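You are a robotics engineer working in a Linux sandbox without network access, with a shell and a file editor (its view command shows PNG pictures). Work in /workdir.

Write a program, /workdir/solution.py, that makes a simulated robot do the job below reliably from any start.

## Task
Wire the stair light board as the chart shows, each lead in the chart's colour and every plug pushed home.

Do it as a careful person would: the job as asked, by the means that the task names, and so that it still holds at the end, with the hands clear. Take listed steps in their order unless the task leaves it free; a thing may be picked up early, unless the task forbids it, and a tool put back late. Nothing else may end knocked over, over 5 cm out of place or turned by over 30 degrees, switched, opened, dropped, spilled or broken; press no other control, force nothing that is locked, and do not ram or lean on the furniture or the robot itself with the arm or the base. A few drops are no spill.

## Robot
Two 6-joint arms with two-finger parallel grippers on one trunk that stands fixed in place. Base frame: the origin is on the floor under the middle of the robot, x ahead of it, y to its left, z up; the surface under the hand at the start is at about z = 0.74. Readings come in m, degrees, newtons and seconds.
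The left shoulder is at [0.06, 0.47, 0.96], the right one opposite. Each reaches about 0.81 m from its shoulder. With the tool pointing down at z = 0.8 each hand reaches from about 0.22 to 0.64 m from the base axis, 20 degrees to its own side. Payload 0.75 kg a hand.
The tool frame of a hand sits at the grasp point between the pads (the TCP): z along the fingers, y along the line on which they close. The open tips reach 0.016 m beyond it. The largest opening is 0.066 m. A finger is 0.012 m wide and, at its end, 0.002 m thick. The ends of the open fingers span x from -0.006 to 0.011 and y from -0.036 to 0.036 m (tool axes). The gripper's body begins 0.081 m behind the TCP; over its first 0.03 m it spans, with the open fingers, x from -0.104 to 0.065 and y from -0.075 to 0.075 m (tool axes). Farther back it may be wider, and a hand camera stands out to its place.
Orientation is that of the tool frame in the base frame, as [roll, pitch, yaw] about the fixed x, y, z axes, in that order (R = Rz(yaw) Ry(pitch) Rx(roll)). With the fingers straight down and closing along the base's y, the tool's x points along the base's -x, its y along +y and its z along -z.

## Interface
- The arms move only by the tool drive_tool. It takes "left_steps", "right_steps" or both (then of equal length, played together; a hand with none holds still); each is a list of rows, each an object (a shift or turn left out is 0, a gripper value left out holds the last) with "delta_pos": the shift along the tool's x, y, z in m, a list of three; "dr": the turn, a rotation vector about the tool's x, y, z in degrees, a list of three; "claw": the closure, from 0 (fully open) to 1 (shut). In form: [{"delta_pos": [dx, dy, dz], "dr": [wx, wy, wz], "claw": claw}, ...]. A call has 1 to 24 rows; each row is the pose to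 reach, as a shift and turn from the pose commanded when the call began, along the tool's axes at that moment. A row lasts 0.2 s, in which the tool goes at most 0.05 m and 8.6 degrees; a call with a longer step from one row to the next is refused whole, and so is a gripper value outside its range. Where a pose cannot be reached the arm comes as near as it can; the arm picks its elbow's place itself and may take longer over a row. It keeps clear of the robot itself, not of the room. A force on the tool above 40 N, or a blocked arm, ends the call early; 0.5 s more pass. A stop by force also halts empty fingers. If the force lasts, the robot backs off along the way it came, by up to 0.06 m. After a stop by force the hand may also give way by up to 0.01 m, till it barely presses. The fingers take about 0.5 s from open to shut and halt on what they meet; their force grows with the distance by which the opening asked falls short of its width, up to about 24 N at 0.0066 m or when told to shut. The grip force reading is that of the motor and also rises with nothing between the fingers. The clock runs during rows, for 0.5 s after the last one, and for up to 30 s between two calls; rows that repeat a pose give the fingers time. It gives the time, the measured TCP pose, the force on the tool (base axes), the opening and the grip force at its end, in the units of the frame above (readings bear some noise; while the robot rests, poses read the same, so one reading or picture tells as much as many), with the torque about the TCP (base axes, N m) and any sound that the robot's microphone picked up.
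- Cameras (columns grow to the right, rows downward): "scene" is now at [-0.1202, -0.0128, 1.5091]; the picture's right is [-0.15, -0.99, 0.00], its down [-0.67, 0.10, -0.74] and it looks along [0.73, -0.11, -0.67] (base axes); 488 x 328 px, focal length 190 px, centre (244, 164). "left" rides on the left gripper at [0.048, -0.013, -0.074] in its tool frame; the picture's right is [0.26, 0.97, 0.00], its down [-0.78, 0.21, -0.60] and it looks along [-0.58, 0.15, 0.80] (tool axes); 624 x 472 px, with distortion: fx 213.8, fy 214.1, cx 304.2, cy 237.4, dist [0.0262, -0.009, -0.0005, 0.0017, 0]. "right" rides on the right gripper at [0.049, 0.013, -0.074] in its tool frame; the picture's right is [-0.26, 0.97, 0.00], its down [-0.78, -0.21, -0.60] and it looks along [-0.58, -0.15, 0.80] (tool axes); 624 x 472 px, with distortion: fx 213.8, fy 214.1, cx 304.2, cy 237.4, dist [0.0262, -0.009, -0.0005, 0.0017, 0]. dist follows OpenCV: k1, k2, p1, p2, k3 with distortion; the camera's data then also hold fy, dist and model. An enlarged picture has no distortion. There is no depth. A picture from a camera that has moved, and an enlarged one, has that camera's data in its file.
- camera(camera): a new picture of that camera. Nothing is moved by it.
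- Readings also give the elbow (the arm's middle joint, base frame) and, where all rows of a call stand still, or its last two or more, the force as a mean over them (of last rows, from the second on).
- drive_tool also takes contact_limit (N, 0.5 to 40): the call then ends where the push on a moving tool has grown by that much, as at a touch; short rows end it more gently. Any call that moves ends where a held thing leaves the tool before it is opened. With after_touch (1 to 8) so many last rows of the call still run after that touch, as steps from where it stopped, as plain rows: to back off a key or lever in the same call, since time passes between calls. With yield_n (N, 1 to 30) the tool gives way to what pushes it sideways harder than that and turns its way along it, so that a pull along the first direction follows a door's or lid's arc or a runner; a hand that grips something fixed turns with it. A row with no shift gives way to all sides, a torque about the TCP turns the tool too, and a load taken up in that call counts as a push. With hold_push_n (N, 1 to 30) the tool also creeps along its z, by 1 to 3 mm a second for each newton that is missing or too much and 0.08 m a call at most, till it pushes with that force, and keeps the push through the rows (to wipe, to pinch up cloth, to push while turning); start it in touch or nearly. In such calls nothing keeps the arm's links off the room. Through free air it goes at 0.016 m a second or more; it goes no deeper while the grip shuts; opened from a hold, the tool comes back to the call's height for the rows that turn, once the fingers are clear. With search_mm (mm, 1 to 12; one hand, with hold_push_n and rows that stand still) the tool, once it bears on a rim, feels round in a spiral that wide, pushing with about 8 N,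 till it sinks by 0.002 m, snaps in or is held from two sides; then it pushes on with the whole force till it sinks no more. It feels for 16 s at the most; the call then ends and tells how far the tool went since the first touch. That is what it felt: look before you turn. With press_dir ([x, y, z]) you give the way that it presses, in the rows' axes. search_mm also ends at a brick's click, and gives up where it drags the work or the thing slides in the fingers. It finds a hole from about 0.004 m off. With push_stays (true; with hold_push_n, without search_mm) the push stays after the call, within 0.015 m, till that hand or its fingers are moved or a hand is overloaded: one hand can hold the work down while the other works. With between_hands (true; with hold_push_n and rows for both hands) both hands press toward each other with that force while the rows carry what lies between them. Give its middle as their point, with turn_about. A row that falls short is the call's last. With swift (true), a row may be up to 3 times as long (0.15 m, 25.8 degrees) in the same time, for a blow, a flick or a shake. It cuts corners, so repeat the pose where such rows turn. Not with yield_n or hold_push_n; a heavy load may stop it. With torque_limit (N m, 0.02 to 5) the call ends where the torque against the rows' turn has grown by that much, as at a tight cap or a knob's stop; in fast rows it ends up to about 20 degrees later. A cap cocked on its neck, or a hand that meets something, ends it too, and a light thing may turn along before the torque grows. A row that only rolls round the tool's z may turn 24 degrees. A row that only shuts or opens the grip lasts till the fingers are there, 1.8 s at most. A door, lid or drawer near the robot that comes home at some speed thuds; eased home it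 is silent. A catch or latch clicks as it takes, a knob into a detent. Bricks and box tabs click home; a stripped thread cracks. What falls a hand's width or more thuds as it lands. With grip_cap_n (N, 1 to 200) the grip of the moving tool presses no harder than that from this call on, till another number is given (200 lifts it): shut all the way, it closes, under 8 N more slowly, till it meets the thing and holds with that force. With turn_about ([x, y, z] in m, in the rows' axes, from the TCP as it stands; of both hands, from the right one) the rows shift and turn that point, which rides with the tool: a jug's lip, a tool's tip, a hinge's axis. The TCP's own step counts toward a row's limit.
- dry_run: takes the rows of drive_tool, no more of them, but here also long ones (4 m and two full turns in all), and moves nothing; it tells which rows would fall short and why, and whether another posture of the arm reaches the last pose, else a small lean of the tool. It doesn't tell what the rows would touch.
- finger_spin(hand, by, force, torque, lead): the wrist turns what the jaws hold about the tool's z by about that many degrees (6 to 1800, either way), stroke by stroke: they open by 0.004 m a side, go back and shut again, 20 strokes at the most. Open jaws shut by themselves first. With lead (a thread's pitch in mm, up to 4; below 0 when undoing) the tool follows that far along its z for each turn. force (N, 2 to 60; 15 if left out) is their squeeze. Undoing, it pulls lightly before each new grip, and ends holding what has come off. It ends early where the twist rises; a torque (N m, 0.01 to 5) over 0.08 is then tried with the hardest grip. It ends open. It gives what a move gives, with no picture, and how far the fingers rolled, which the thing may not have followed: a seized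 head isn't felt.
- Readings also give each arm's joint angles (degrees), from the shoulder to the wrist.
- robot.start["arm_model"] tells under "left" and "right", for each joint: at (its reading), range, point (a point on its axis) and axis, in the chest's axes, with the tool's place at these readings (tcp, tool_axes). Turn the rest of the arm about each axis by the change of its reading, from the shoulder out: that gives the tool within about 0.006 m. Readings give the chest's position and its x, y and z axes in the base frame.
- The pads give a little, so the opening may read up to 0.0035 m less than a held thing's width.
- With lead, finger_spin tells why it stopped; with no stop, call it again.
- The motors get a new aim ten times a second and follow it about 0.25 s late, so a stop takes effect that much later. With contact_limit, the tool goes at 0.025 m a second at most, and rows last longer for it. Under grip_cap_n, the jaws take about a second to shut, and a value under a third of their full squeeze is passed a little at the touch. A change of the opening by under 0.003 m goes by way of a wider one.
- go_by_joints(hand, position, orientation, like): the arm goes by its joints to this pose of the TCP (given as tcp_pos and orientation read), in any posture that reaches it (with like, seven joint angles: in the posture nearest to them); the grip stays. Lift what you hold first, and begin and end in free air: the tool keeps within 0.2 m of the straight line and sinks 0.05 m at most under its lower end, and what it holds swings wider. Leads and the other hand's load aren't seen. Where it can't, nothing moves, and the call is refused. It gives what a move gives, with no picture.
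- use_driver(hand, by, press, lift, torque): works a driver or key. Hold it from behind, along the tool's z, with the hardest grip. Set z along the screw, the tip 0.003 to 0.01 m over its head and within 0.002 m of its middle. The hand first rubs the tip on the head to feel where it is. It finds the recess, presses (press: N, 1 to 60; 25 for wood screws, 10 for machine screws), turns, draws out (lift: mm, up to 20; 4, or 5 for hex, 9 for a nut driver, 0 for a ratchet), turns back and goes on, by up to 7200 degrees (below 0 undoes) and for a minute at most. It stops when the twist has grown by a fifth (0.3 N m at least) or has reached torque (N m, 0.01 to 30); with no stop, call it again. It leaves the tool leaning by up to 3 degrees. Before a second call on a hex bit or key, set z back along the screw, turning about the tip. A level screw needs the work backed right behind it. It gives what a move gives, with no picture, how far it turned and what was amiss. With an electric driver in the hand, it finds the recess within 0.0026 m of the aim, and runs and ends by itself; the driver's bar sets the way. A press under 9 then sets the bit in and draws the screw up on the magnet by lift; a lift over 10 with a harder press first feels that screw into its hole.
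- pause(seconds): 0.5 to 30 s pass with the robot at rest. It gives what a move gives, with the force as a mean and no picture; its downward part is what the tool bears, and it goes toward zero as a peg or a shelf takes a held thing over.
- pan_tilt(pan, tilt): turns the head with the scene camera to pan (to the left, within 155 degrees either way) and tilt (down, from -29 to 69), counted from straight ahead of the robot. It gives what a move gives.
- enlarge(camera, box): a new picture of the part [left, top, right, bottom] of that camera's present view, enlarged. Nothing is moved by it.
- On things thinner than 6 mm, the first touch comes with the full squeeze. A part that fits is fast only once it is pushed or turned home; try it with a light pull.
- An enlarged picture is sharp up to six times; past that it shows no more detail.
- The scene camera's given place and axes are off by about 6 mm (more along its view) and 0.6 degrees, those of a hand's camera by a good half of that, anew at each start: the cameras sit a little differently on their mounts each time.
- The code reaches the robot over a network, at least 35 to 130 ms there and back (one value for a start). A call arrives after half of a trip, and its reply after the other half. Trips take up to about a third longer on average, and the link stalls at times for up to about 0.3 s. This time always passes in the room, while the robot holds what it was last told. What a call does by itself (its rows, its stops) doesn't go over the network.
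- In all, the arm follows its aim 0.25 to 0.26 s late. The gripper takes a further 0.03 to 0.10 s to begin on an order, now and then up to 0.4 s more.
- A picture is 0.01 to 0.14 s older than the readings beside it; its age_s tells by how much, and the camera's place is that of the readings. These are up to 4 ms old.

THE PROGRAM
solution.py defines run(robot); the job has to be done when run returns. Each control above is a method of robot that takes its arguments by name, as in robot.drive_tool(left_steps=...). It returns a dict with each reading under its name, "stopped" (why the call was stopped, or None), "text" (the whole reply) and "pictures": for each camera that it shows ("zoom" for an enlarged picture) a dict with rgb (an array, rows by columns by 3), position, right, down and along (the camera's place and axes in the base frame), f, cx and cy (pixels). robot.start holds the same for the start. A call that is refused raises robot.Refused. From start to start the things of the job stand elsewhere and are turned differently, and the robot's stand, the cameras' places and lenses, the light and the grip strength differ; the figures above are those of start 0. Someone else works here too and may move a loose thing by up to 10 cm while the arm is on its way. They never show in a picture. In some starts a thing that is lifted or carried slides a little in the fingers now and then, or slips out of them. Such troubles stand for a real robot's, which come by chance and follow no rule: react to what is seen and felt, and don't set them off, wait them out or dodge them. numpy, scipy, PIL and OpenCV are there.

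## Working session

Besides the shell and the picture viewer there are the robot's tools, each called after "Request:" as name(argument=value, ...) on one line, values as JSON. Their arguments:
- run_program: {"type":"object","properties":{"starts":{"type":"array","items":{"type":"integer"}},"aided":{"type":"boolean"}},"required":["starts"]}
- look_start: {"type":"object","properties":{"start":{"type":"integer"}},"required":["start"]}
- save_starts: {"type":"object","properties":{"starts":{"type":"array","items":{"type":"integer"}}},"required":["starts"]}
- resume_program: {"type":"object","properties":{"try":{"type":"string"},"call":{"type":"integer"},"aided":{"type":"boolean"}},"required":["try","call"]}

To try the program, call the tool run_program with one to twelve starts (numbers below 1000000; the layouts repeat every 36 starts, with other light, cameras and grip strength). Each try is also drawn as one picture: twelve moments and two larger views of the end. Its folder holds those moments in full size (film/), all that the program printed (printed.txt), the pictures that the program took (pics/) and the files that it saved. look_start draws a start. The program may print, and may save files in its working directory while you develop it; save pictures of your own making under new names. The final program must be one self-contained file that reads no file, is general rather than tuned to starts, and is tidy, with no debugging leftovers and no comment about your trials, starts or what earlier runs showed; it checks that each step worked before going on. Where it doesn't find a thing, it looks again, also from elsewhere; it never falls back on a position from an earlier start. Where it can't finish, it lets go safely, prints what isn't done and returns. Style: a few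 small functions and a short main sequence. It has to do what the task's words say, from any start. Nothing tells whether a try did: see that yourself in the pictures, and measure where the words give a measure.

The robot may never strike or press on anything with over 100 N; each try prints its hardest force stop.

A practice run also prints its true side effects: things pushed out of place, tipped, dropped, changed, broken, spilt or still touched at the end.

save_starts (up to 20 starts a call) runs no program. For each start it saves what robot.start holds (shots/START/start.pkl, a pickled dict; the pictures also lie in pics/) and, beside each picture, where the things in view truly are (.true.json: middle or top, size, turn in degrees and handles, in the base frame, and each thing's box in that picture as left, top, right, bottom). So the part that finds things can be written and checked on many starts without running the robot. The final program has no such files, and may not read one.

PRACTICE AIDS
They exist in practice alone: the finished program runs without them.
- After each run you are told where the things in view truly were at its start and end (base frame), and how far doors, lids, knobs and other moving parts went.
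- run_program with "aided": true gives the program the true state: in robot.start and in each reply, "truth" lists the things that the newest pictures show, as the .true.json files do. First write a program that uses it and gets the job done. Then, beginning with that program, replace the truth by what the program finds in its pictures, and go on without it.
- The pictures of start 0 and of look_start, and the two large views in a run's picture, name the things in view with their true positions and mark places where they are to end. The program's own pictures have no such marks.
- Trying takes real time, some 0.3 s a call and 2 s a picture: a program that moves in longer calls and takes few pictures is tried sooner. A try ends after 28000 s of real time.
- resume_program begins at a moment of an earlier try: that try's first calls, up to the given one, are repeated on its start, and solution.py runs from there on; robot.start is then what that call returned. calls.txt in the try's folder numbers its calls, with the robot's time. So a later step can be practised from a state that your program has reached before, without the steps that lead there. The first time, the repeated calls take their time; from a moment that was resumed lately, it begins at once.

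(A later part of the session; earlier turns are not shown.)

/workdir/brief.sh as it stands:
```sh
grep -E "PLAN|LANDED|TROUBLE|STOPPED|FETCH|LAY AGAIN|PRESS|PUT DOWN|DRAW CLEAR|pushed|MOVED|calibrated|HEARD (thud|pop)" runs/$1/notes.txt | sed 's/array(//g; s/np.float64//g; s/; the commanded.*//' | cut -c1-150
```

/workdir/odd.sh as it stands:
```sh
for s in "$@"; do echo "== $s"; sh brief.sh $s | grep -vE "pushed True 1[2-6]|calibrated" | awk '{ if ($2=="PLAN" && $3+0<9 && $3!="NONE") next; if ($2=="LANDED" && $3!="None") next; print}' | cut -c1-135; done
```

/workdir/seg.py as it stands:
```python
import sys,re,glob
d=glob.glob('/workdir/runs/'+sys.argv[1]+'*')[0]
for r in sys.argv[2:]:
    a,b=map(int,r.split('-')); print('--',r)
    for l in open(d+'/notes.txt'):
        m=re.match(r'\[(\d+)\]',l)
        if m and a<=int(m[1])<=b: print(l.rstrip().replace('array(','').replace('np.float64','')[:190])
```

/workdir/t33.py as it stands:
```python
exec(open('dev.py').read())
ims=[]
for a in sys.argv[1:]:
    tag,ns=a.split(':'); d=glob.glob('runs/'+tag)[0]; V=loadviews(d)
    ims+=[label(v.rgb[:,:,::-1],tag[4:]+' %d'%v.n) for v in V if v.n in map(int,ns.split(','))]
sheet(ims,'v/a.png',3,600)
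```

Request:
run_program(starts=[47,52,55,63,36,39,41,43,45,58,62,71], aided=true)

```text
start 47: the program ran to its end; ended at 988 s after 688 calls; force stops 0; side effects: none; picture: runs/034_start47/film.png
truly, at the start (base frame, m): red lead middle [0.382, 0.278, 0.743]; red plug middle [0.299, 0.292, 0.746], turned -85.0 degrees; red plug middle [0.303, 0.25, 0.746], turned -85.0 degrees; red lead middle [0.351, -0.225, 0.743]; red plug middle [0.272, -0.2, 0.746], turned -93.0 degrees; red plug middle [0.269, -0.242, 0.746], turned -93.0 degrees; yellow lead middle [0.49, 0.355, 0.743]; yellow plug middle [0.409, 0.376, 0.746], turned -90.0 degrees; yellow plug middle [0.409, 0.334, 0.746], turned -90.0 degrees; yellow lead middle [0.509, -0.211, 0.743]; yellow plug middle [0.429, -0.189, 0.746], turned -90.0 degrees; yellow plug middle [0.429, -0.231, 0.746], turned -90.0 degrees; red lead middle [0.573, 0.445, 0.743]; red plug middle [0.494, 0.474, 0.746], turned -96.0 degrees; red plug middle [0.49, 0.432, 0.746], turned -96.0 degrees; blue lead middle [0.479, -0.375, 0.743]
truly, at the end (base frame, m): red lead middle [0.262, 0.091, 0.854]; red plug middle [0.256, 0.065, 0.789], turned 168.0 degrees; red plug middle [0.256, 0.138, 0.789], turned -81.0 degrees; red lead middle [0.351, -0.225, 0.743]; red plug middle [0.272, -0.2, 0.746], turned -93.0 degrees; red plug middle [0.269, -0.242, 0.746], turned -93.0 degrees; yellow lead middle [0.49, 0.355, 0.743]; yellow plug middle [0.409, 0.376, 0.746], turned -90.0 degrees; yellow plug middle [0.409, 0.334, 0.746], turned -90.0 degrees; yellow lead middle [0.509, -0.211, 0.743]; yellow plug middle [0.429, -0.189, 0.746], turned -90.0 degrees; yellow plug middle [0.429, -0.231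, 0.746], turned -90.0 degrees; red lead middle [0.573, 0.445, 0.743]; red plug middle [0.494, 0.474, 0.746], turned -96.0 degrees; red plug middle [0.49, 0.432, 0.746], turned -96.0 degrees; blue lead middle [0.275, 0.052, 0.806]
blue lead: the blue plug has slipped in the fingers
blue lead: the blue plug did not go into lamp N
blue lead: the blue plug is not where it was seen
blue lead: the blue plug did not go into supply N
blue lead: the blue plug did not go into supply N
blue lead: the plug in supply N did not go home
blue lead: the blue plug is not where it was seen
~~~~~~~~^^^^^^^^^^^^^^^^^^
  File "solution.py", line 1741, in lay_wire
    snap(rig, scene)
    ~~~~^^^^^^^^^^^^
  File "solution.py", line 1826, in snap
    if sum('TROUBLE' in n for n in NOTES) >= MAXTROUBLE or len(LOG) > MAXCALLS: raise SystemError('dev limit')
                                                                                ^^^^^^^^^^^^^^^^^^^^^^^^^^^^^^
SystemError: dev limit

8 troubles 688 calls 2710 s

start 52: the program ran to its end; ended at 824 s after 542 calls; force stops 0; side effects: none; picture: runs/034_start52/film.png
truly, at the start (base frame, m): red lead middle [0.416, 0.196, 0.743]; red plug middle [0.332, 0.198, 0.746], turned -78.0 degrees; red plug middle [0.341, 0.158, 0.746], turned -77.0 degrees; red lead middle [0.336, -0.34, 0.743]; red plug middle [0.253, -0.354, 0.746], turned -66.0 degrees; red plug middle [0.271, -0.393, 0.746], turned -66.0 degrees; yellow lead middle [0.486, 0.242, 0.743]; yellow plug middle [0.407, 0.271, 0.746], turned -96.0 degrees; yellow plug middle [0.403, 0.23, 0.746], turned -94.0 degrees; yellow lead middle [0.408, -0.327, 0.743]; yellow plug middle [0.33, -0.295, 0.746], turned -98.0 degrees; yellow plug middle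 [0.326, -0.338, 0.746], turned -97.0 degrees; red lead middle [0.455, 0.343, 0.743]; red plug middle [0.374, 0.365, 0.746], turned -91.0 degrees; red plug middle [0.374, 0.323, 0.746], turned -91.0 degrees; blue lead middle [0.401, -0.497, 0.743]
truly, at the end (base frame, m): red lead middle [0.314, 0.048, 0.85]; red plug middle [0.337, 0.071, 0.789], turned -134.0 degrees; red plug middle [0.269, 0.087, 0.789], turned 169.0 degrees; red lead middle [0.327, -0.18, 0.857]; red plug middle [0.352, -0.188, 0.789], turned -55.0 degrees; red plug middle [0.287, -0.212, 0.789], turned 28.0 degrees; yellow lead middle [0.448, -0.053, 0.842]; yellow plug middle [0.411, 0.003, 0.789], turned -134.0 degrees; yellow plug middle [0.418, -0.113, 0.789], turned -2.0 degrees; yellow lead middle [0.399, -0.053, 0.842]; yellow plug middle [0.363, 0.001, 0.789], turned -161.0 degrees; yellow plug middle [0.37, -0.115, 0.789], turned -19.0 degrees; red lead middle [0.248, -0.017, 0.861]; red plug middle [0.229, 0.03, 0.789], turned -177.0 degrees; red plug middle [0.233, -0.043, 0.789], turned -162.0 degrees; blue lead middle [0.24, -0.121, 0.86]
All the leads are plugged home.
0 troubles 542 calls 2214 s

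start 55: the program ran to its end; ended at 937 s after 621 calls; force stops 0; side effects: none; picture: runs/034_start55/film.png
truly, at the start (base frame, m): red lead middle [0.335, 0.311, 0.743]; red lead middle [0.376, -0.23, 0.743]; red plug middle [0.292, -0.219, 0.746], turned -83.0 degrees; red plug middle [0.298, -0.26, 0.746], turned -83.0 degrees; yellow lead middle [0.334, 0.47, 0.743]; yellow plug middle [0.275, 0.411, 0.746], turned -60.0 degrees; yellow lead middle [0.485, -0.153, 0.743]; yellow plug middle [0.407, -0.124, 0.746], turned -95.0 degrees; yellow plug middle [0.403, -0.166, 0.746], turned -95.0 degrees; red lead middle [0.501, 0.53, 0.743]; red plug middle [0.419, 0.512, 0.746], turned -63.0 degrees; red plug middle [0.438, 0.475, 0.746], turned -63.0 degrees; blue plug middle [0.48, -0.342, 0.746], turned -116.0 degrees; blue plug middle [0.462, -0.38, 0.746], turned -116.0 degrees; wiring board middle [0.355, 0.093, 0.767], turned -88.0 degrees; wiring chart middle [0.682, 0.157, 0.873], turned -81.0 degrees
truly, at the end (base frame, m): red lead middle [0.265, 0.149, 0.859]; red plug middle [0.266, 0.112, 0.789], turned 174.0 degrees; red plug middle [0.263, 0.185, 0.789], turned -50.0 degrees; red lead middle [0.334, -0.028, 0.849]; red plug middle [0.315, -0.059, 0.788], turned -159.0 degrees; red plug middle [0.381, -0.036, 0.789], turned -49.0 degrees; yellow lead middle [0.401, 0.089, 0.86]; yellow plug middle [0.401, 0.036, 0.788], turned 145.0 degrees; yellow plug middle [0.396, 0.152, 0.789], turned -156.0 degrees; yellow lead middle [0.482, 0.095, 0.834]; yellow plug middle [0.444, 0.154, 0.789], turned -158.0 degrees; yellow plug middle [0.448, 0.038, 0.789], turned -33.0 degrees; red lead middle [0.326, 0.209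, 0.847]; red plug middle [0.372, 0.224, 0.789], turned -137.0 degrees; red plug middle [0.304, 0.241, 0.788], turned -24.0 degrees; blue lead middle [0.273, 0.028, 0.86]
All the leads are plugged home.
0 troubles 621 calls 2550 s

start 63: the program ran to its end; ended at 992 s after 600 calls; force stops 0; side effects: red lead is still touched; picture: runs/034_start63/film.png
truly, at the start (base frame, m): red lead middle [0.448, 0.195, 0.743]; red plug middle [0.373, 0.233, 0.746], turned -102.0 degrees; red plug middle [0.365, 0.192, 0.746], turned -102.0 degrees; red lead middle [0.495, -0.387, 0.743]; red plug middle [0.442, -0.322, 0.746], turned -127.0 degrees; red plug middle [0.417, -0.356, 0.746], turned -127.0 degrees; yellow lead middle [0.43, 0.333, 0.743]; yellow plug middle [0.347, 0.321, 0.746], turned -67.0 degrees; yellow plug middle [0.364, 0.282, 0.746], turned -67.0 degrees; yellow lead middle [0.328, -0.313, 0.743]; yellow plug middle [0.265, -0.257, 0.746], turned -117.0 degrees; yellow plug middle [0.246, -0.295, 0.746], turned -117.0 degrees; red lead middle [0.506, 0.365, 0.743]; red plug middle [0.44, 0.417, 0.746], turned -114.0 degrees; red plug middle [0.424, 0.378, 0.746], turned -113.0 degrees; blue lead middle [0.45, -0.401, 0.744]
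truly, at the end (base frame, m): red lead middle [0.323, 0.111, 0.865]; red plug middle [0.292, 0.119, 0.789], turned 30.0 degrees; red plug middle [0.359, 0.099, 0.789], turned -151.0 degrees; red lead middle [0.327, -0.148, 0.855]; red plug middle [0.36, -0.161, 0.789], turned -34.0 degrees; red plug middle [0.293, -0.181, 0.789], turned 10.0 degrees; yellow lead middle [0.464, -0.03, 0.839]; yellow plug middle [0.43, 0.027, 0.789], turned -149.0 degrees; yellow plug middle [0.43, -0.089, 0.789], turned -3.0 degrees; yellow lead middle [0.402, -0.031, 0.838]; yellow plug middle [0.382, -0.089, 0.789], turned -35.0 degrees; yellow plug middle [0.382, 0.027, 0.789], turned -77.0 degrees; red lead middle [0.219, 0.028, 0.824]; red plug middle [0.25, 0.064, 0.789], turned -175.0 degrees; red plug middle [0.25, -0.009, 0.789], turned 91.0 degrees; blue lead middle [0.26, -0.07, 0.829]
All the leads are plugged home.
0 troubles 600 calls 2806 s

start 36: the program ran to its end; ended at 893 s after 578 calls; force stops 0; side effects: none; picture: runs/034_start36/film.png
truly, at the start (base frame, m): red lead middle [0.623, 0.182, 0.743]; red plug middle [0.541, 0.198, 0.746], turned -87.0 degrees; red plug middle [0.543, 0.156, 0.746], turned -87.0 degrees; red lead middle [0.519, -0.347, 0.743]; red plug middle [0.442, -0.381, 0.746], turned -80.0 degrees; yellow lead middle [0.695, 0.272, 0.743]; yellow plug middle [0.612, 0.268, 0.746], turned -72.0 degrees; yellow plug middle [0.625, 0.228, 0.746], turned -72.0 degrees; yellow lead middle [0.651, -0.272, 0.743]; yellow plug middle [0.574, -0.303, 0.746], turned -53.0 degrees; yellow plug middle [0.599, -0.337, 0.746], turned -53.0 degrees; red lead middle [0.604, 0.344, 0.743]; red plug middle [0.52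, 0.351, 0.746], turned -109.0 degrees; blue plug middle [0.431, -0.414, 0.746], turned -93.0 degrees; blue plug middle [0.429, -0.456, 0.746], turned -93.0 degrees; wiring board middle [0.501, -0.07, 0.767], turned -86.0 degrees
truly, at the end (base frame, m): red lead middle [0.49, 0.078, 0.863]; red plug middle [0.445, 0.076, 0.789], turned -129.0 degrees; red plug middle [0.513, 0.061, 0.789], turned -22.0 degrees; red lead middle [0.494, -0.203, 0.859]; red plug middle [0.468, -0.223, 0.789], turned 166.0 degrees; red plug middle [0.533, -0.198, 0.789], turned -65.0 degrees; yellow lead middle [0.579, -0.066, 0.84]; yellow plug middle [0.541, -0.009, 0.788], turned -150.0 degrees; yellow plug middle [0.55, -0.125, 0.789], turned -25.0 degrees; yellow lead middle [0.616, -0.06, 0.837]; yellow plug middle [0.597, -0.121, 0.789], turned -50.0 degrees; yellow plug middle [0.588, -0.005, 0.789], turned -13.0 degrees; red lead middle [0.446, -0.033, 0.833]; red plug middle [0.406, 0.017, 0.789], turned -170.0 degrees; red plug middle [0.412, -0.055, 0.789], turned -144.0 degrees; blue lead middle [0.45, -0.129, 0.851]
red lead: the red plug is not where it was seen
All the leads are plugged home.
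1 troubles 578 calls 2443 s

start 39: the program ran to its end; ended at 1041 s after 661 calls; force stops 0; side effects: none; picture: runs/034_start39/film.png
truly, at the start (base frame, m): red lead middle [0.482, 0.205, 0.743]; red plug middle [0.399, 0.198, 0.746], turned -71.0 degrees; red plug middle [0.412, 0.159, 0.746], turned -71.0 degrees; red lead middle [0.57, -0.389, 0.743]; yellow lead middle [0.636, 0.244, 0.743]; yellow plug middle [0.556, 0.252, 0.746], turned -79.0 degrees; yellow plug middle [0.558, 0.211, 0.746], turned -80.0 degrees; yellow lead middle [0.675, -0.297, 0.743]; yellow plug middle [0.592, -0.289, 0.746], turned -80.0 degrees; yellow plug middle [0.599, -0.33, 0.746], turned -80.0 degrees; red lead middle [0.479, 0.313, 0.743]; red plug middle [0.396, 0.323, 0.746], turned -82.0 degrees; red plug middle [0.402, 0.281, 0.746], turned -82.0 degrees; blue lead middle [0.461, -0.456, 0.743]; blue plug middle [0.388, -0.415, 0.746], turned -105.0 degrees; blue plug middle [0.377, -0.455, 0.746], turned -105.0 degrees
truly, at the end (base frame, m): red lead middle [0.472, 0.088, 0.839]; red plug middle [0.438, 0.079, 0.788], turned -130.0 degrees; red plug middle [0.506, 0.063, 0.789], turned -27.0 degrees; red lead middle [0.481, -0.2, 0.858]; red plug middle [0.456, -0.221, 0.789], turned 165.0 degrees; red plug middle [0.521, -0.197, 0.789], turned -84.0 degrees; yellow lead middle [0.615, -0.062, 0.846]; yellow plug middle [0.58, -0.005, 0.789], turned -155.0 degrees; yellow plug middle [0.587, -0.121, 0.789], turned -37.0 degrees; yellow lead middle [0.561, -0.062, 0.854]; yellow plug middle [0.532, -0.008, 0.789], turned -105.0 degrees; yellow plug middle [0.539, -0.124, 0.789], turned -50.0 degrees; red lead middle [0.393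, -0.005, 0.862]; red plug middle [0.402, -0.052, 0.789], turned -50.0 degrees; red plug middle [0.398, 0.021, 0.789], turned 14.0 degrees; blue lead middle [0.442, -0.129, 0.848]
blue lead: the fingers did not get round the plug
red lead: the left hand fell short of its aim
All the leads are plugged home.
2 troubles 661 calls 2665 s

start 41: the program ran to its end; ended at 852 s after 575 calls; force stops 0; side effects: none; picture: runs/034_start41/film.png
truly, at the start (base frame, m): red lead middle [0.49, 0.25, 0.744]; red plug middle [0.407, 0.252, 0.746], turned -75.0 degrees; red plug middle [0.416, 0.21, 0.746], turned -78.0 degrees; red lead middle [0.522, -0.323, 0.743]; red plug middle [0.438, -0.325, 0.746], turned -72.0 degrees; yellow lead middle [0.447, 0.294, 0.743]; yellow plug middle [0.38, 0.344, 0.746], turned -112.0 degrees; yellow plug middle [0.364, 0.305, 0.746], turned -112.0 degrees; yellow lead middle [0.589, -0.262, 0.743]; yellow plug middle [0.515, -0.248, 0.746], turned -83.0 degrees; yellow plug middle [0.52, -0.289, 0.746], turned -83.0 degrees; red lead middle [0.664, 0.443, 0.743]; blue lead middle [0.64, -0.369, 0.743]; wiring board middle [0.426, -0.015, 0.767], turned -84.0 degrees
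truly, at the end (base frame, m): red lead middle [0.352, 0.036, 0.855]; red plug middle [0.336, -0.002, 0.789], turned -145.0 degrees; red plug middle [0.329, 0.07, 0.789], turned -62.0 degrees; red lead middle [0.44, -0.162, 0.865]; red plug middle [0.462, -0.142, 0.789], turned -160.0 degrees; red plug middle [0.397, -0.169, 0.789], turned -60.0 degrees; yellow lead middle [0.551, -0.002, 0.843]; yellow plug middle [0.512, 0.052, 0.789], turned -122.0 degrees; yellow plug middle [0.524, -0.063, 0.789], turned -4.0 degrees; yellow lead middle [0.468, 0.003, 0.851]; yellow plug middle [0.476, -0.068, 0.789], turned -34.0 degrees; yellow plug middle [0.464, 0.047, 0.789], turned -5.0 degrees; red lead middle [0.411, 0.131, 0.864]; red plug middle [0.366, 0.13, 0.789], turned -132.0 degrees; red plug middle [0.435, 0.117, 0.789], turned -14.0 degrees; blue lead middle [0.359, -0.081, 0.861]
All the leads are plugged home.
0 troubles 575 calls 2294 s

start 43: the program ran to its end; ended at 932 s after 624 calls; force stops 0; side effects: none; picture: runs/034_start43/film.png
truly, at the start (base frame, m): red lead middle [0.609, 0.285, 0.743]; red plug middle [0.526, 0.295, 0.746], turned -82.0 degrees; red plug middle [0.531, 0.253, 0.746], turned -82.0 degrees; red lead middle [0.463, -0.357, 0.743]; red plug middle [0.392, -0.311, 0.746], turned -108.0 degrees; red plug middle [0.379, -0.351, 0.746], turned -108.0 degrees; yellow lead middle [0.657, 0.348, 0.743]; yellow plug middle [0.582, 0.376, 0.746], turned -102.0 degrees; yellow plug middle [0.573, 0.335, 0.746], turned -102.0 degrees; yellow lead middle [0.554, -0.224, 0.743]; yellow plug middle [0.471, -0.215, 0.746], turned -81.0 degrees; yellow plug middle [0.478, -0.257, 0.746], turned -81.0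 degrees; red lead middle [0.442, 0.524, 0.743]; red plug middle [0.365, 0.49, 0.746], turned -52.0 degrees; red plug middle [0.391, 0.457, 0.746], turned -52.0 degrees; wiring board middle [0.466, 0.036, 0.767], turned -94.0 degrees
truly, at the end (base frame, m): red lead middle [0.476, 0.184, 0.866]; red plug middle [0.432, 0.189, 0.789], turned -103.0 degrees; red plug middle [0.497, 0.164, 0.789], turned -14.0 degrees; red lead middle [0.456, -0.116, 0.864]; red plug middle [0.479, -0.096, 0.789], turned -178.0 degrees; red plug middle [0.41, -0.111, 0.789], turned -68.0 degrees; yellow lead middle [0.536, 0.032, 0.853]; yellow plug middle [0.514, 0.091, 0.789], turned -136.0 degrees; yellow plug middle [0.506, -0.025, 0.789], turned -23.0 degrees; yellow lead middle [0.592, 0.027, 0.841]; yellow plug middle [0.562, 0.087, 0.789], turned -149.0 degrees; yellow plug middle [0.554, -0.029, 0.789], turned -42.0 degrees; red lead middle [0.414, 0.093, 0.843]; red plug middle [0.38, 0.064, 0.789], turned -116.0 degrees; red plug middle [0.385, 0.137, 0.789], turned -55.0 degrees; blue lead middle [0.399, -0.013, 0.85]
All the leads are plugged home.
0 troubles 623 calls 2436 s

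start 45: the program ran to its end; ended at 855 s after 559 calls; force stops 0; side effects: none; picture: runs/034_start45/film.png
truly, at the start (base frame, m): red lead middle [0.454, 0.171, 0.743]; red plug middle [0.371, 0.183, 0.746], turned -84.0 degrees; red plug middle [0.375, 0.142, 0.746], turned -84.0 degrees; red lead middle [0.395, -0.361, 0.743]; red plug middle [0.331, -0.306, 0.746], turned -113.0 degrees; red plug middle [0.314, -0.345, 0.746], turned -113.0 degrees; yellow lead middle [0.481, 0.252, 0.743]; yellow plug middle [0.398, 0.26, 0.746], turned -81.0 degrees; yellow plug middle [0.404, 0.219, 0.746], turned -81.0 degrees; yellow lead middle [0.487, -0.303, 0.743]; yellow plug middle [0.405, -0.286, 0.746], turned -87.0 degrees; yellow plug middle [0.407, -0.328, 0.746], turned -87.0 degrees; red lead middle [0.383, 0.357, 0.743]; red plug middle [0.3, 0.362, 0.746], turned -79.0 degrees; red plug middle [0.308, 0.321, 0.746], turned -79.0 degrees; blue lead middle [0.464, -0.442, 0.743]
truly, at the end (base frame, m): red lead middle [0.392, 0.073, 0.864]; red plug middle [0.345, 0.075, 0.789], turned -122.0 degrees; red plug middle [0.413, 0.056, 0.789], turned -29.0 degrees; red lead middle [0.399, -0.18, 0.846]; red plug middle [0.355, -0.225, 0.789], turned -58.0 degrees; red plug middle [0.421, -0.203, 0.788], turned -29.0 degrees; yellow lead middle [0.522, -0.068, 0.835]; yellow plug middle [0.485, -0.013, 0.789], turned -145.0 degrees; yellow plug middle [0.489, -0.129, 0.789], turned -26.0 degrees; yellow lead middle [0.47, -0.069, 0.847]; yellow plug middle [0.437, -0.014, 0.789], turned -88.0 degrees; yellow plug middle [0.441, -0.13, 0.789], turned -40.0 degrees; red lead middle [0.276, -0.018, 0.831]; red plug middle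 [0.304, 0.018, 0.789], turned 168.0 degrees; red plug middle [0.307, -0.055, 0.789], turned 62.0 degrees; blue lead middle [0.312, -0.102, 0.823]
All the leads are plugged home.
0 troubles 559 calls 2255 s

start 58: the program ran to its end; ended at 1064 s after 674 calls; force stops 0; side effects: none; picture: runs/034_start58/film.png
truly, at the start (base frame, m): red lead middle [0.478, 0.184, 0.743]; red plug middle [0.393, 0.193, 0.746], turned -77.0 degrees; red plug middle [0.403, 0.153, 0.746], turned -77.0 degrees; red lead middle [0.378, -0.349, 0.746]; red plug middle [0.291, -0.344, 0.746], turned -66.0 degrees; red plug middle [0.308, -0.383, 0.746], turned -66.0 degrees; yellow lead middle [0.577, 0.24, 0.743]; yellow plug middle [0.495, 0.256, 0.746], turned -86.0 degrees; yellow plug middle [0.497, 0.214, 0.746], turned -86.0 degrees; yellow lead middle [0.494, -0.372, 0.743]; yellow plug middle [0.422, -0.329, 0.746], turned -107.0 degrees; yellow plug middle [0.41, -0.369, 0.746], turned -107.0 degrees; red lead middle [0.429, 0.287, 0.743]; red plug middle [0.345, 0.282, 0.746], turned -73.0 degrees; red plug middle [0.358, 0.242, 0.746], turned -73.0 degrees; blue lead middle [0.583, -0.445, 0.743]
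truly, at the end (base frame, m): red lead middle [0.394, 0.082, 0.865]; red plug middle [0.347, 0.09, 0.788], turned -119.0 degrees; red plug middle [0.413, 0.068, 0.789], turned -11.0 degrees; red lead middle [0.344, -0.193, 0.825]; red plug middle [0.333, -0.21, 0.789], turned -176.0 degrees; red plug middle [0.401, -0.192, 0.789], turned -41.0 degrees; yellow lead middle [0.506, -0.052, 0.83]; yellow plug middle [0.479, -0.008, 0.789], turned -57.0 degrees; yellow plug middle [0.474, -0.123, 0.789], turned 49.0 degrees; yellow lead middle [0.455, -0.063, 0.854]; yellow plug middle [0.432, -0.005, 0.789], turned -150.0 degrees; yellow plug middle [0.426, -0.121, 0.789], turned -56.0 degrees; red lead middle [0.272, 0.002, 0.84]; red plug middle [0.301, 0.037, 0.789], turned -171.0 degrees; red plug middle [0.298, -0.036, 0.788], turned 85.0 degrees; blue lead middle [0.295, -0.088, 0.811]
yellow lead: the yellow plug has slipped in the fingers
All the leads are plugged home.
1 troubles 674 calls 2795 s

start 62: the program ran to its end; ended at 924 s after 579 calls; force stops 0; side effects: none; picture: runs/034_start62/film.png
truly, at the start (base frame, m): red lead middle [0.494, 0.196, 0.743]; red plug middle [0.424, 0.241, 0.746], turned -108.0 degrees; red plug middle [0.411, 0.201, 0.746], turned -108.0 degrees; red lead middle [0.427, -0.286, 0.748]; red plug middle [0.343, -0.271, 0.746], turned -65.0 degrees; red plug middle [0.361, -0.309, 0.746], turned -65.0 degrees; yellow lead middle [0.419, 0.325, 0.743]; yellow plug middle [0.336, 0.328, 0.746], turned -77.0 degrees; yellow plug middle [0.345, 0.287, 0.746], turned -77.0 degrees; yellow lead middle [0.517, -0.32, 0.743]; yellow plug middle [0.451, -0.269, 0.746], turned -113.0 degrees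; red lead middle [0.567, 0.438, 0.743]; red plug middle [0.484, 0.447, 0.746], turned -82.0 degrees; blue lead middle [0.462, -0.376, 0.743]; blue plug middle [0.379, -0.381, 0.746], turned -72.0 degrees; blue plug middle [0.391, -0.421, 0.746], turned -72.0 degrees
truly, at the end (base frame, m): red lead middle [0.481, 0.136, 0.862]; red plug middle [0.43, 0.137, 0.789], turned -108.0 degrees; red plug middle [0.497, 0.117, 0.788], turned -20.0 degrees; red lead middle [0.486, -0.184, 0.838]; red plug middle [0.498, -0.143, 0.788], turned -44.0 degrees; red plug middle [0.431, -0.163, 0.789], turned -42.0 degrees; yellow lead middle [0.55, -0.015, 0.847]; yellow plug middle [0.519, 0.046, 0.789], turned -154.0 degrees; yellow plug middle [0.52, -0.07, 0.789], turned -23.0 degrees; yellow lead middle [0.591, -0.015, 0.827]; yellow plug middle [0.567, -0.07, 0.79], turned -26.0 degrees; yellow plug middle [0.567, 0.046, 0.789], turned -34.0 degrees; red lead middle [0.425, 0.046, 0.843]; red plug middle [0.387, 0.082, 0.789], turned -134.0 degrees; red plug middle [0.387, 0.009, 0.789], turned 7.0 degrees; blue lead middle [0.422, -0.054, 0.834]
All the leads are plugged home.
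0 troubles 579 calls 2511 s

start 71: the program ran to its end; ended at 902 s after 577 calls; force stops 0; side effects: none; picture: runs/034_start71/film.png
truly, at the start (base frame, m): red lead middle [0.57, 0.178, 0.743]; red plug middle [0.508, 0.207, 0.746], turned -90.0 degrees; red plug middle [0.508, 0.165, 0.746], turned -90.0 degrees; red lead middle [0.425, -0.365, 0.743]; red plug middle [0.345, -0.341, 0.746], turned -92.0 degrees; red plug middle [0.343, -0.382, 0.746], turned -92.0 degrees; yellow lead middle [0.431, 0.15, 0.743]; yellow plug middle [0.362, 0.196, 0.746], turned -109.0 degrees; yellow plug middle [0.348, 0.157, 0.746], turned -109.0 degrees; yellow lead middle [0.545, -0.3, 0.743]; yellow plug middle [0.465, -0.278, 0.746], turned -91.0 degrees; yellow plug middle [0.464, -0.32, 0.746], turned -91.0 degrees; red lead middle [0.461, 0.322, 0.743]; red plug middle [0.378, 0.337, 0.746], turned -86.0 degrees; red plug middle [0.382, 0.295, 0.746], turned -86.0 degrees; blue lead middle [0.423, -0.489, 0.743]
truly, at the end (base frame, m): red lead middle [0.401, 0.058, 0.85]; red plug middle [0.432, 0.063, 0.789], turned -129.0 degrees; red plug middle [0.364, 0.079, 0.789], turned -172.0 degrees; red lead middle [0.428, -0.223, 0.862]; red plug middle [0.448, -0.197, 0.789], turned -153.0 degrees; red plug middle [0.382, -0.22, 0.789], turned -77.0 degrees; yellow lead middle [0.544, -0.061, 0.836]; yellow plug middle [0.507, -0.005, 0.789], turned -159.0 degrees; yellow plug middle [0.513, -0.121, 0.789], turned -32.0 degrees; yellow lead middle [0.496, -0.065, 0.843]; yellow plug middle [0.459, -0.008, 0.789], turned -161.0 degrees; yellow plug middle [0.465, -0.123, 0.789], turned -62.0 degrees; red lead middle [0.304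, -0.019, 0.846]; red plug middle [0.325, 0.022, 0.788], turned -157.0 degrees; red plug middle [0.329, -0.051, 0.789], turned 78.0 degrees; blue lead middle [0.354, -0.132, 0.854]
All the leads are plugged home.
0 troubles 577 calls 2458 s
```

```bash
cd /workdir; sh odd.sh 034_start47 034_start63 034_start36 034_start39 034_start58 034_start55 034_start43 034_start62; ls runs/034_start63 runs/034_start63/film
```

```text
== 034_start47
[212] pushed False -0.0
[217] TROUBLE the blue plug has slipped in the fingers
[221] PUT DOWN 7.0 right [ 0.323 -0.106  0.783] th80 g0 (0.1)
[298] pushed False 2.0
[321] pushed False 2.6
[324] TROUBLE the blue plug did not go into lamp N
[327] PUT DOWN 8.7 right [0.371 0.02  0.783] th70 g0 (1.3)
[341] PLAN 11.8 left [0.302 0.034 0.783] th80 g8 (2.5) -> lamp N b30 sw-15 (1.9)
[351] TROUBLE the blue plug is not where it was seen
[365] LANDED None
[365] LAY AGAIN 3.7 right [0.251 0.02  0.792] th30 g90 (0.8) -> supply N b30 sw15 (2.9) L[23. 27.]
[378] HEARD pop
[397] pushed False 1.2
[412] pushed False 1.3
[429] pushed False 1.5
[445] pushed False 1.9
[448] TROUBLE the blue plug did not go into supply N
[451] PUT DOWN 7.4 right [ 0.327 -0.1    0.783] th70 g0 (1.2)
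[537] pushed False 0.7
[553] pushed False 1.9
[556] TROUBLE the blue plug did not go into supply N
[559] PUT DOWN 7.8 right [0.375 0.023 0.783] th70 g0 (0.9)
[572] PLAN 15.6 right [ 0.361 -0.001  0.783] th70 g0 (4.6) -> supply N b45 sw45 (10.4) L[-17.  20.]
[606] pushed False 11.2
[618] PRESS 1.6 right [0.251 0.02  0.792] th30 g90 (1.6)
[635] pushed False 11.7
[639] TROUBLE the plug in supply N did not go home
[647] PRESS 1.8 right [0.251 0.02  0.792] th45 g90 (1.8)
[673] PLAN 11.3 right [0.277 0.042 0.783] th90 g16 (7.3) -> lamp N b55 sw45 (2.6)
[680] TROUBLE the blue plug is not where it was seen
    if sum('TROUBLE' in n for n in NOTES) >= MAXTROUBLE or len(LOG) > MAXCALLS: raise SystemError('dev limit')
== 034_start63
[139] PLAN 12.1 left [0.448 0.41  0.746] th70 g0 (0.4) -> fuse IN b35 sw-30 (10.3) L[-56.  20.]
[183] PLAN 18.5 right [0.362 0.011 0.783] th80 g0 (1.1) -> supply L b30 sw15 (14.6)
[216] pushed False 20.9
[228] PRESS 13.5 left [ 0.252 -0.014  0.792] th30 g90 (13.5)
== 034_start36
[523] TROUBLE the red plug is not where it was seen
== 034_start39
[83] pushed False 8.1
[95] PRESS 0.6 left [0.584 0.    0.791] th45 g90 (0.6)
[309] TROUBLE the fingers did not get round the plug
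[374] TROUBLE the left hand fell short of its aim
[376] PUT DOWN 3.1 left [0.368 0.226 0.746] th80 g0 (0.1)
== 034_start58
[83] pushed False 0.3
[88] TROUBLE the yellow plug has slipped in the fingers
[90] PUT DOWN 3.6 left [0.365 0.08  0.781] th80 g0 (0.2)
[138] pushed False 11.4
[150] PRESS 0.2 right [ 0.476 -0.007  0.79 ] th35 g90 (0.2)
[168] pushed False 15.4
[349] pushed False 0.6
[419] PLAN 11.2 left [0.343 0.283 0.746] th70 g0 (0.3) -> fuse IN b50 sw-30 (10.4) L[-24.   3.]
[459] PLAN 16.7 right [ 0.395 -0.015  0.781] th70 g0 (0.8) -> supply L b35 sw15 (14.5)
== 034_start55
[57] DRAW CLEAR
[562] pushed False 1.8
[577] pushed False 1.8
[592] pushed False 2.8
== 034_start43
[272] LAY AGAIN 2.9 left [0.383 0.137 0.792] th45 g90 (0.2) -> supply L b40 sw15 (2.7) L[-102.   -5.]
[286] HEARD pop
== 034_start62
[93] PRESS 0.2 right [ 0.577 -0.079  0.791] th40 g90 (0.2)
[109] pushed False 10.9
[420] DRAW CLEAR
runs/034_start63:
calls.txt
film
film.png
log.pkl
notes.txt
pics
printed.txt
snaps.pkl
solution.py
views.pkl
wall.pkl

runs/034_start63/film:
00_0s.png
01_17s.png
02_75s.png
03_109s.png
04_137s.png
05_182s.png
06_285s.png
07_389s.png
08_511s.png
09_643s.png
10_885s.png
11_992s.png
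```

```bash
cd /workdir; python3 seg.py 034_start47 1-45 160-325 | cut -c1-150 | grep -v "pull "
```

```text
-- 1-45
[42] calibrated 19 19 0.6292285358413718 [0.3388 0.0421 0.7768] -89.67097112639942 {'left': ([ 0.3 ,  0.1 , -0.16, -0.87,  1.61, -0.47]), [ 0.9, -0.9,
-- 160-325
[161] vaulted -0.6
[163] held [ 1.1 -1.5 15.2] th 24 piv [ 3.7 -3.2] [0.75] TRUE d[ -6. -48.   6.] z0.788 tilt 0/6
[163] stood [ 1.6  2.4 -7.7] 6.0
[164] push 1 [ 1.4  0.1 24.8] 7.8 [-3.6, -7.7, 7.3] TRUE d[ -4. -45.   6.] z0.788 tilt 0/3
[165] push 4 [ 1.3  1.2 23.8] 8.9 [-3.2, -9.2, 9.2] TRUE d[ -4. -44.   6.] z0.788 tilt 0/3
[166] push 8 [ 1.3  1.1 23.1] 9.6 [0.0, 0.8, 12.0] TRUE d[ -4. -44.   5.] z0.788 tilt 0/3
[167] HEARD snap
[167] push 11 [ 1.3  0.6 18.7] 14.0 [3.0, 4.4, 12.2] TRUE d[ -4. -45.   0.] z0.788 tilt 0/3
[168] pushed True 14.8
[172] standing [-0.1 -0.9] 0.73 0.74 gap -0.4 TRUE d[ -5. -46.   1.] z0.788 tilt 0/2
[177] board 0.9 0.0
[180] snap 9 loose 3 standing 3 home t 280.1
[180] LANDED ([ 22. , -10.1,   6. ]), (78.1), (64.0))
[180] PLAN 5.2 right [0.329 0.02  0.783] th100 g0 (0.3) -> lamp N b55 sw45 (2.6)
[184] locate [ 1.8 -0.4 -3.6] [ 0.9  -0.43 -0.02] 0.94 TRUE d[ 77. -46.  -9.] z0.788 tilt 0/89
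[188] at grasp [ 1.  -0.2 -0.8]
[189] gripped 0.0108 [ 6.8 -0.  12. ] th 100 piv [ 4.  -2.2]
[194] held [ 4.  -1.6 11.2] th 99 piv [ 1.4 -1. ] [0.72] TRUE d[ -11. -102.   20.] z0.788 tilt 0/44
[194] socket [ 2.4 -1.1 -1.8] tip [-1.6  2.5 14.5]
[195] over [-0.3  1.2  2.3] [ 0.3 -0.9 -0. ]
[196] set in [ 1.   2.5 -0.6] TRUE d[  -7. -100.    6.] z0.788 tilt 0/44
[197] set in [ 0.8  2.8 -1.1] TRUE d[  -8. -100.    4.] z0.789 tilt 0/43
[198] set in [ 0.6  2.4 -1.3] TRUE d[  -8. -100.    4.] z0.789 tilt 0/43
[206] vaulted -1.3
[208] held [-1.7 -1.5  7.7] th 53 piv [-5.  -0.3] [0.77] TRUE d[  -2. -123.   13.] z0.788 tilt 0/1
[208] stood [ 0.2 -1.   0.2] 2.0
[209] push 1 [-0.4  0.7 23.6] 0.3 [-3.3, -4.5, 5.8] TRUE d[  -3. -119.   13.] z0.788 tilt 0/1
[210] push 4 [-0.3  0.8 23.5] 0.4 [-1.1, -3.1, 12.3] TRUE d[  -3. -119.   13.] z0.788 tilt 0/1
[212] held [-3.  -1.3  8.9] th 59 piv [-5.5 -1.5] [0.8] TRUE d[  -4. -120.   13.] z0.788 tilt 0/4
[212] pushed False -0.0
[217] held [-3.1 -1.5  9.2] th 61 piv [-5.5 -1.5] [0.9] TRUE d[  -3. -118.   24.] z0.789 tilt 0/7
[217] socket [0.1 0.1 0.4] tip [ 1.8  1.3 11.8]
[217] TROUBLE the blue plug has slipped in the fingers
[221] PUT DOWN 7.0 right [ 0.323 -0.106  0.783] th80 g0 (0.1)
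[231] board 0.92 0.0
[234] snap 9 loose 3 standing 3 home t 347.7
[234] LANDED ([ 80.7, -18.5,   6. ]), (91.2), (-31.0))
[234] PLAN 3.5 right [ 0.321 -0.039  0.783] th80 g0 (0.3) -> lamp N b35 sw30 (1.0)
[237] locate [-2.5 -1.1  1.1] [-0.33 -0.91 -0.26] 0.88 TRUE d[  61. -107.   -6.] z0.789 tilt 0/75
[242] at grasp [-0.8  0.7 -0.2]
[243] gripped 0.0106 [ 8.1 -0.  13.7] th 60 piv [ 6.4 -0.1]
[247] held [ 5.5 -1.7 13.9] th 60 piv [ 4.3 -1.4] [0.95] TRUE d[  -5. -108.   22.] z0.789 tilt 0/25
[247] socket [ 1.   0.  -0.7] tip [ 0.7  0.8 11.1]
[248] over [-0.2  0.7  2.4] [ 0.1 -1.  -0. ]
[249] set in [ 0.3  2.8 -2.1] TRUE d[  -4. -105.    9.] z0.789 tilt 0/25
[250] set in [ 0.1  2.  -2.4] TRUE d[  -4. -105.    9.] z0.789 tilt 0/25
[251] set in [ 0.5  1.8 -2.5] TRUE d[  -4. -106.    9.] z0.789 tilt 0/24
[257] vaulted -0.3
[259] held [ 2.7 -1.8 14.3] th 28 piv [ 3.5 -1.6] [0.84] TRUE d[  -4. -120.    6.] z0.789 tilt 0/7
[259] stood [ 0.7  4.  -7.5] 7.0
[266] held [ 3.1 -1.7 14. ] th 27 piv [ 3.4 -1.1] [0.78] TRUE d[  -5. -124.   25.] z0.789 tilt 0/8
[266] socket [-0.5 -0.6  0.2] tip [-0.5  1.1 11.4]
[269] over [-0.  -1.5  3. ] [-0.1  1.  -0. ]
[270] set in [-0.5 -1.1 -1.2] TRUE d[  -4. -124.   12.] z0.789 tilt 0/8
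[271] set in [ 0.2 -0.3 -1.6] TRUE d[  -4. -123.   12.] z0.789 tilt 0/8
[272] set in [ 1.3  3.3 -2.3] TRUE d[  -3. -120.   11.] z0.789 tilt 0/8
[276] vaulted 3.1
[278] held [ 2.4 -1.8 14.1] th 23 piv [ 3.3 -1.5] [0.8] TRUE d[  -4. -122.    9.] z0.789 tilt 0/12
[278] stood [ 1.2  4.3 -3.8] 12.0
[284] held [ 2.6 -1.8 14.1] th 21 piv [ 3.4 -1.2] [0.86] TRUE d[  -6. -127.   25.] z0.789 tilt 0/14
[284] socket [-0.3  0.2  0. ] tip [-0.1 -0.1 11.8]
[285] over [ 0.4 -2.   4.4] [-0.  1. -0.]
[286] set in [ 1.9 -1.5 -1.6] TRUE d[  -2. -126.   12.] z0.789 tilt 0/14
[287] set in [ 2.2 -0.4 -1.7] TRUE d[  -2. -126.   11.] z0.789 tilt 0/14
[288] set in [ 2.5  1.9 -1.3] TRUE d[  -2. -123.   12.] z0.789 tilt 0/14
[292] vaulted 1.5
[294] held [ 3.3 -1.7 12.7] th 26 piv [ 2.4 -0.2] [0.92] TRUE d[  -4. -122.   12.] z0.789 tilt 0/9
[294] stood [ 1.8  2.6 -1.6] 9.0
[295] push 1 [ 1.6  0.4 29.1] 2.2 [-4.6, -5.5, 6.2] TRUE d[  -3. -118.   12.] z0.789 tilt 0/5
[296] push 4 [ 1.9  0.7 29. ] 2.3 [-3.0, -5.1, 9.5] TRUE d[  -2. -118.   11.] z0.789 tilt 0/5
[298] held [ 3.4 -1.6 12.3] th 26 piv [2.  0.1] [0.88] TRUE d[  -4. -120.   12.] z0.789 tilt 0/4
[298] pushed False 2.0
[304] held [ 3.4 -1.6 12.1] th 27 piv [1.9 0.1] [0.9] TRUE d[  -2. -126.   25.] z0.789 tilt 0/7
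[304] socket [0.6 0.7 0.7] tip [ 2.7 -3.  10.8]
[308] over [-1.2 -0.3  2.6] [ 0.1  1.  -0. ]
[309] set in [ 0.2 -1.3 -2. ] TRUE d[  -4. -123.   12.] z0.789 tilt 0/9
[310] set in [ 0.3 -0.7 -1.8] TRUE d[  -4. -122.   12.] z0.789 tilt 0/8
[311] set in [ 0.9  0.6 -2. ] TRUE d[  -3. -121.   12.] z0.789 tilt 0/9
[315] vaulted 0.8
[317] held [ 3.  -1.6 11.2] th 31 piv [0.9 0.1] [0.97] TRUE d[  -4. -121.   12.] z0.789 tilt 0/4
[317] stood [ 0.9  1.3 -1.9] 4.0
[318] push 1 [ 0.8  0.5 27.6] 2.3 [-4.7, -6.1, 6.7] TRUE d[  -3. -117.   12.] z0.789 tilt 0/2
[319] push 4 [ 1.1  1.1 27.2] 2.6 [-4.6, -7.9, 11.9] TRUE d[  -3. -117.   12.] z0.789 tilt 0/2
[321] held [ 3.1 -1.6 11.2] th 31 piv [0.9 0.1] [0.95] TRUE d[  -4. -119.   12.] z0.789 tilt 0/2
[321] pushed False 2.6
[324] TROUBLE the blue plug did not go into lamp N
```

```bash
cd /workdir; python3 seg.py 034_start62 60-115 | cut -c1-150
```

```text
-- 60-115
[61] hang ([[[  35.,  -13., -185.])]], 'mate side', (-473.9), 'trail', (108.0))
[65] side [ 6.3 -0.7 14.5] th 73 piv [ 4.8 -2.8] [0.89 0.68] 0.58 [-1.3  2.3  0.6]
[65] held [ 6.2 -0.7 14.8] th 73 piv [ 4.8 -3. ] [0.89] TRUE d[ 9. -7.  1.] z0.812 tilt 19/18
[65] socket [-0.3  1.3  0.7] tip [ 0.2 -2.3 11.8]
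[66] over [0.6 1.2 2.3] [-0.6 -0.8 -0. ]
[67] set in [1.5 2.5 0.1] TRUE d[ 9. -7.  2.] z0.800 tilt 20/18
[68] set in [ 1.6  2.4 -0.9] TRUE d[ 9. -6.  2.] z0.799 tilt 22/18
[69] set in [ 0.5  1.4 -2. ] TRUE d[ 9. -7.  2.] z0.798 tilt 20/18
[74] vaulted 0.7
[76] side [ 2.1 -0.6 14.1] th 56 piv [ 1.6 -3.2] [0.7  0.59] 0.58 [-0.2  1.2  0.2]
[76] wide [ 2.8 -0.7 15. ] th 56 piv [ 2.8 -3.5] 0.47 -> [ 2.7 -0.9 13.5] th 45 piv [ 2.3 -2. ] 0.63
[76] held [ 2.8 -0.7 15. ] th 56 piv [ 2.8 -3.5] [0.47] TRUE d[ 9. -7.  1.] z0.794 tilt 1/1
[76] stood [ 0.3  0.7 -7.8] 1.0
[77] push 1 [ 0.3  1.3 23.5] 8.3 [-3.9, -2.0, 10.2] TRUE d[ 9. -7.  1.] z0.794 tilt 1/1
[78] push 4 [ 0.4  1.1 22.7] 9.1 [-1.7, -1.0, 10.5] TRUE d[ 9. -7.  1.] z0.793 tilt 1/0
[79] push 8 [ 0.7  1.2 20.9] 10.9 [-7.6, -5.1, 14.5] TRUE d[ 9. -7.  0.] z0.792 tilt 1/1
[80] HEARD snap
[80] push 11 [ 0.9  0.7 19.7] 12.1 [-0.4, -0.5, 15.9] TRUE d[ 9. -7.  1.] z0.790 tilt 1/1
[81] pushed True 12.3
[85] standing [0.1 0.1] 0.73 0.88 gap 3.5 TRUE d[ 9. -8.  1.] z0.792 tilt 1/2
[90] board 0.97 0.0
[93] snap 11 loose 1 standing 0 home t 158.1
[93] PRESS 0.2 right [ 0.577 -0.079  0.791] th40 g90 (0.2)
[96] standing [0.6 0.4] 0.53 0.88 gap 3.5 TRUE d[10. -9.  1.] z0.792 tilt 1/3
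[98] at grasp [ 0.1 -0.2  0.9]
[99] gripped 0.0105 [ 7.6 -0.  13.2] th 45 piv [5.6 1.7]
[100] push 1 [ 0.4  0.9 25. ] 9.6 [9.6, 6.3, -0.8] TRUE d[ 9. -7.  1.] z0.792 tilt 1/1
[101] push 4 [ 0.5  0.9 24.7] 9.9 [-1.7, -1.7, 12.5] TRUE d[ 9. -7.  1.] z0.792 tilt 1/1
[102] push 8 [ 0.7  0.8 24.4] 10.2 [-3.2, -1.1, 15.7] TRUE d[ 9. -7.  2.] z0.791 tilt 1/1
[103] push 11 [ 1.2  1.2 22.8] 11.8 [-0.2, -2.5, 20.8] TRUE d[10. -7.  1.] z0.790 tilt 2/1
[104] push 14 [ 1.6  0.9 22.8] 11.7 [-3.2, -1.4, 22.3] TRUE d[10. -7.  1.] z0.790 tilt 2/1
[105] push 17 [ 1.4  0.9 22.5] 12.1 [-2.4, -2.7, 22.2] TRUE d[10. -7.  1.] z0.790 tilt 2/1
[106] push 20 [-0.2  0.5 17. ] 17.6 [-3.7, -5.1, 20.2] TRUE d[ 9. -8. -5.] z0.790 tilt 2/1
[107] push 23 [-0.3  0.6 12.4] 22.2 [-2.8, -2.2, 26.2] TRUE d[  9.  -8. -10.] z0.790 tilt 2/1
[109] wide [-0.2 -0.6  5.1] th 46 piv [-5.7  2. ] 0.57 -> [-1.2 -0.9  6.8] th 55 piv [-5.2  0.9] 0.57
[109] held [-0.2 -0.6  5.1] th 46 piv [-5.7  2. ] [0.57] TRUE d[10. -9.  1.] z0.790 tilt 2/2
[109] pushed False 10.9
[113] standing [0.2 0.4] 0.72 0.89 gap 1.0 TRUE d[10. -8.  0.] z0.790 tilt 1/2
```

```bash
cd /workdir; python3 t33.py 034_start47:258,259,293,294,316,317 034_start62:85,96,113
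```

```text
(no output)
```

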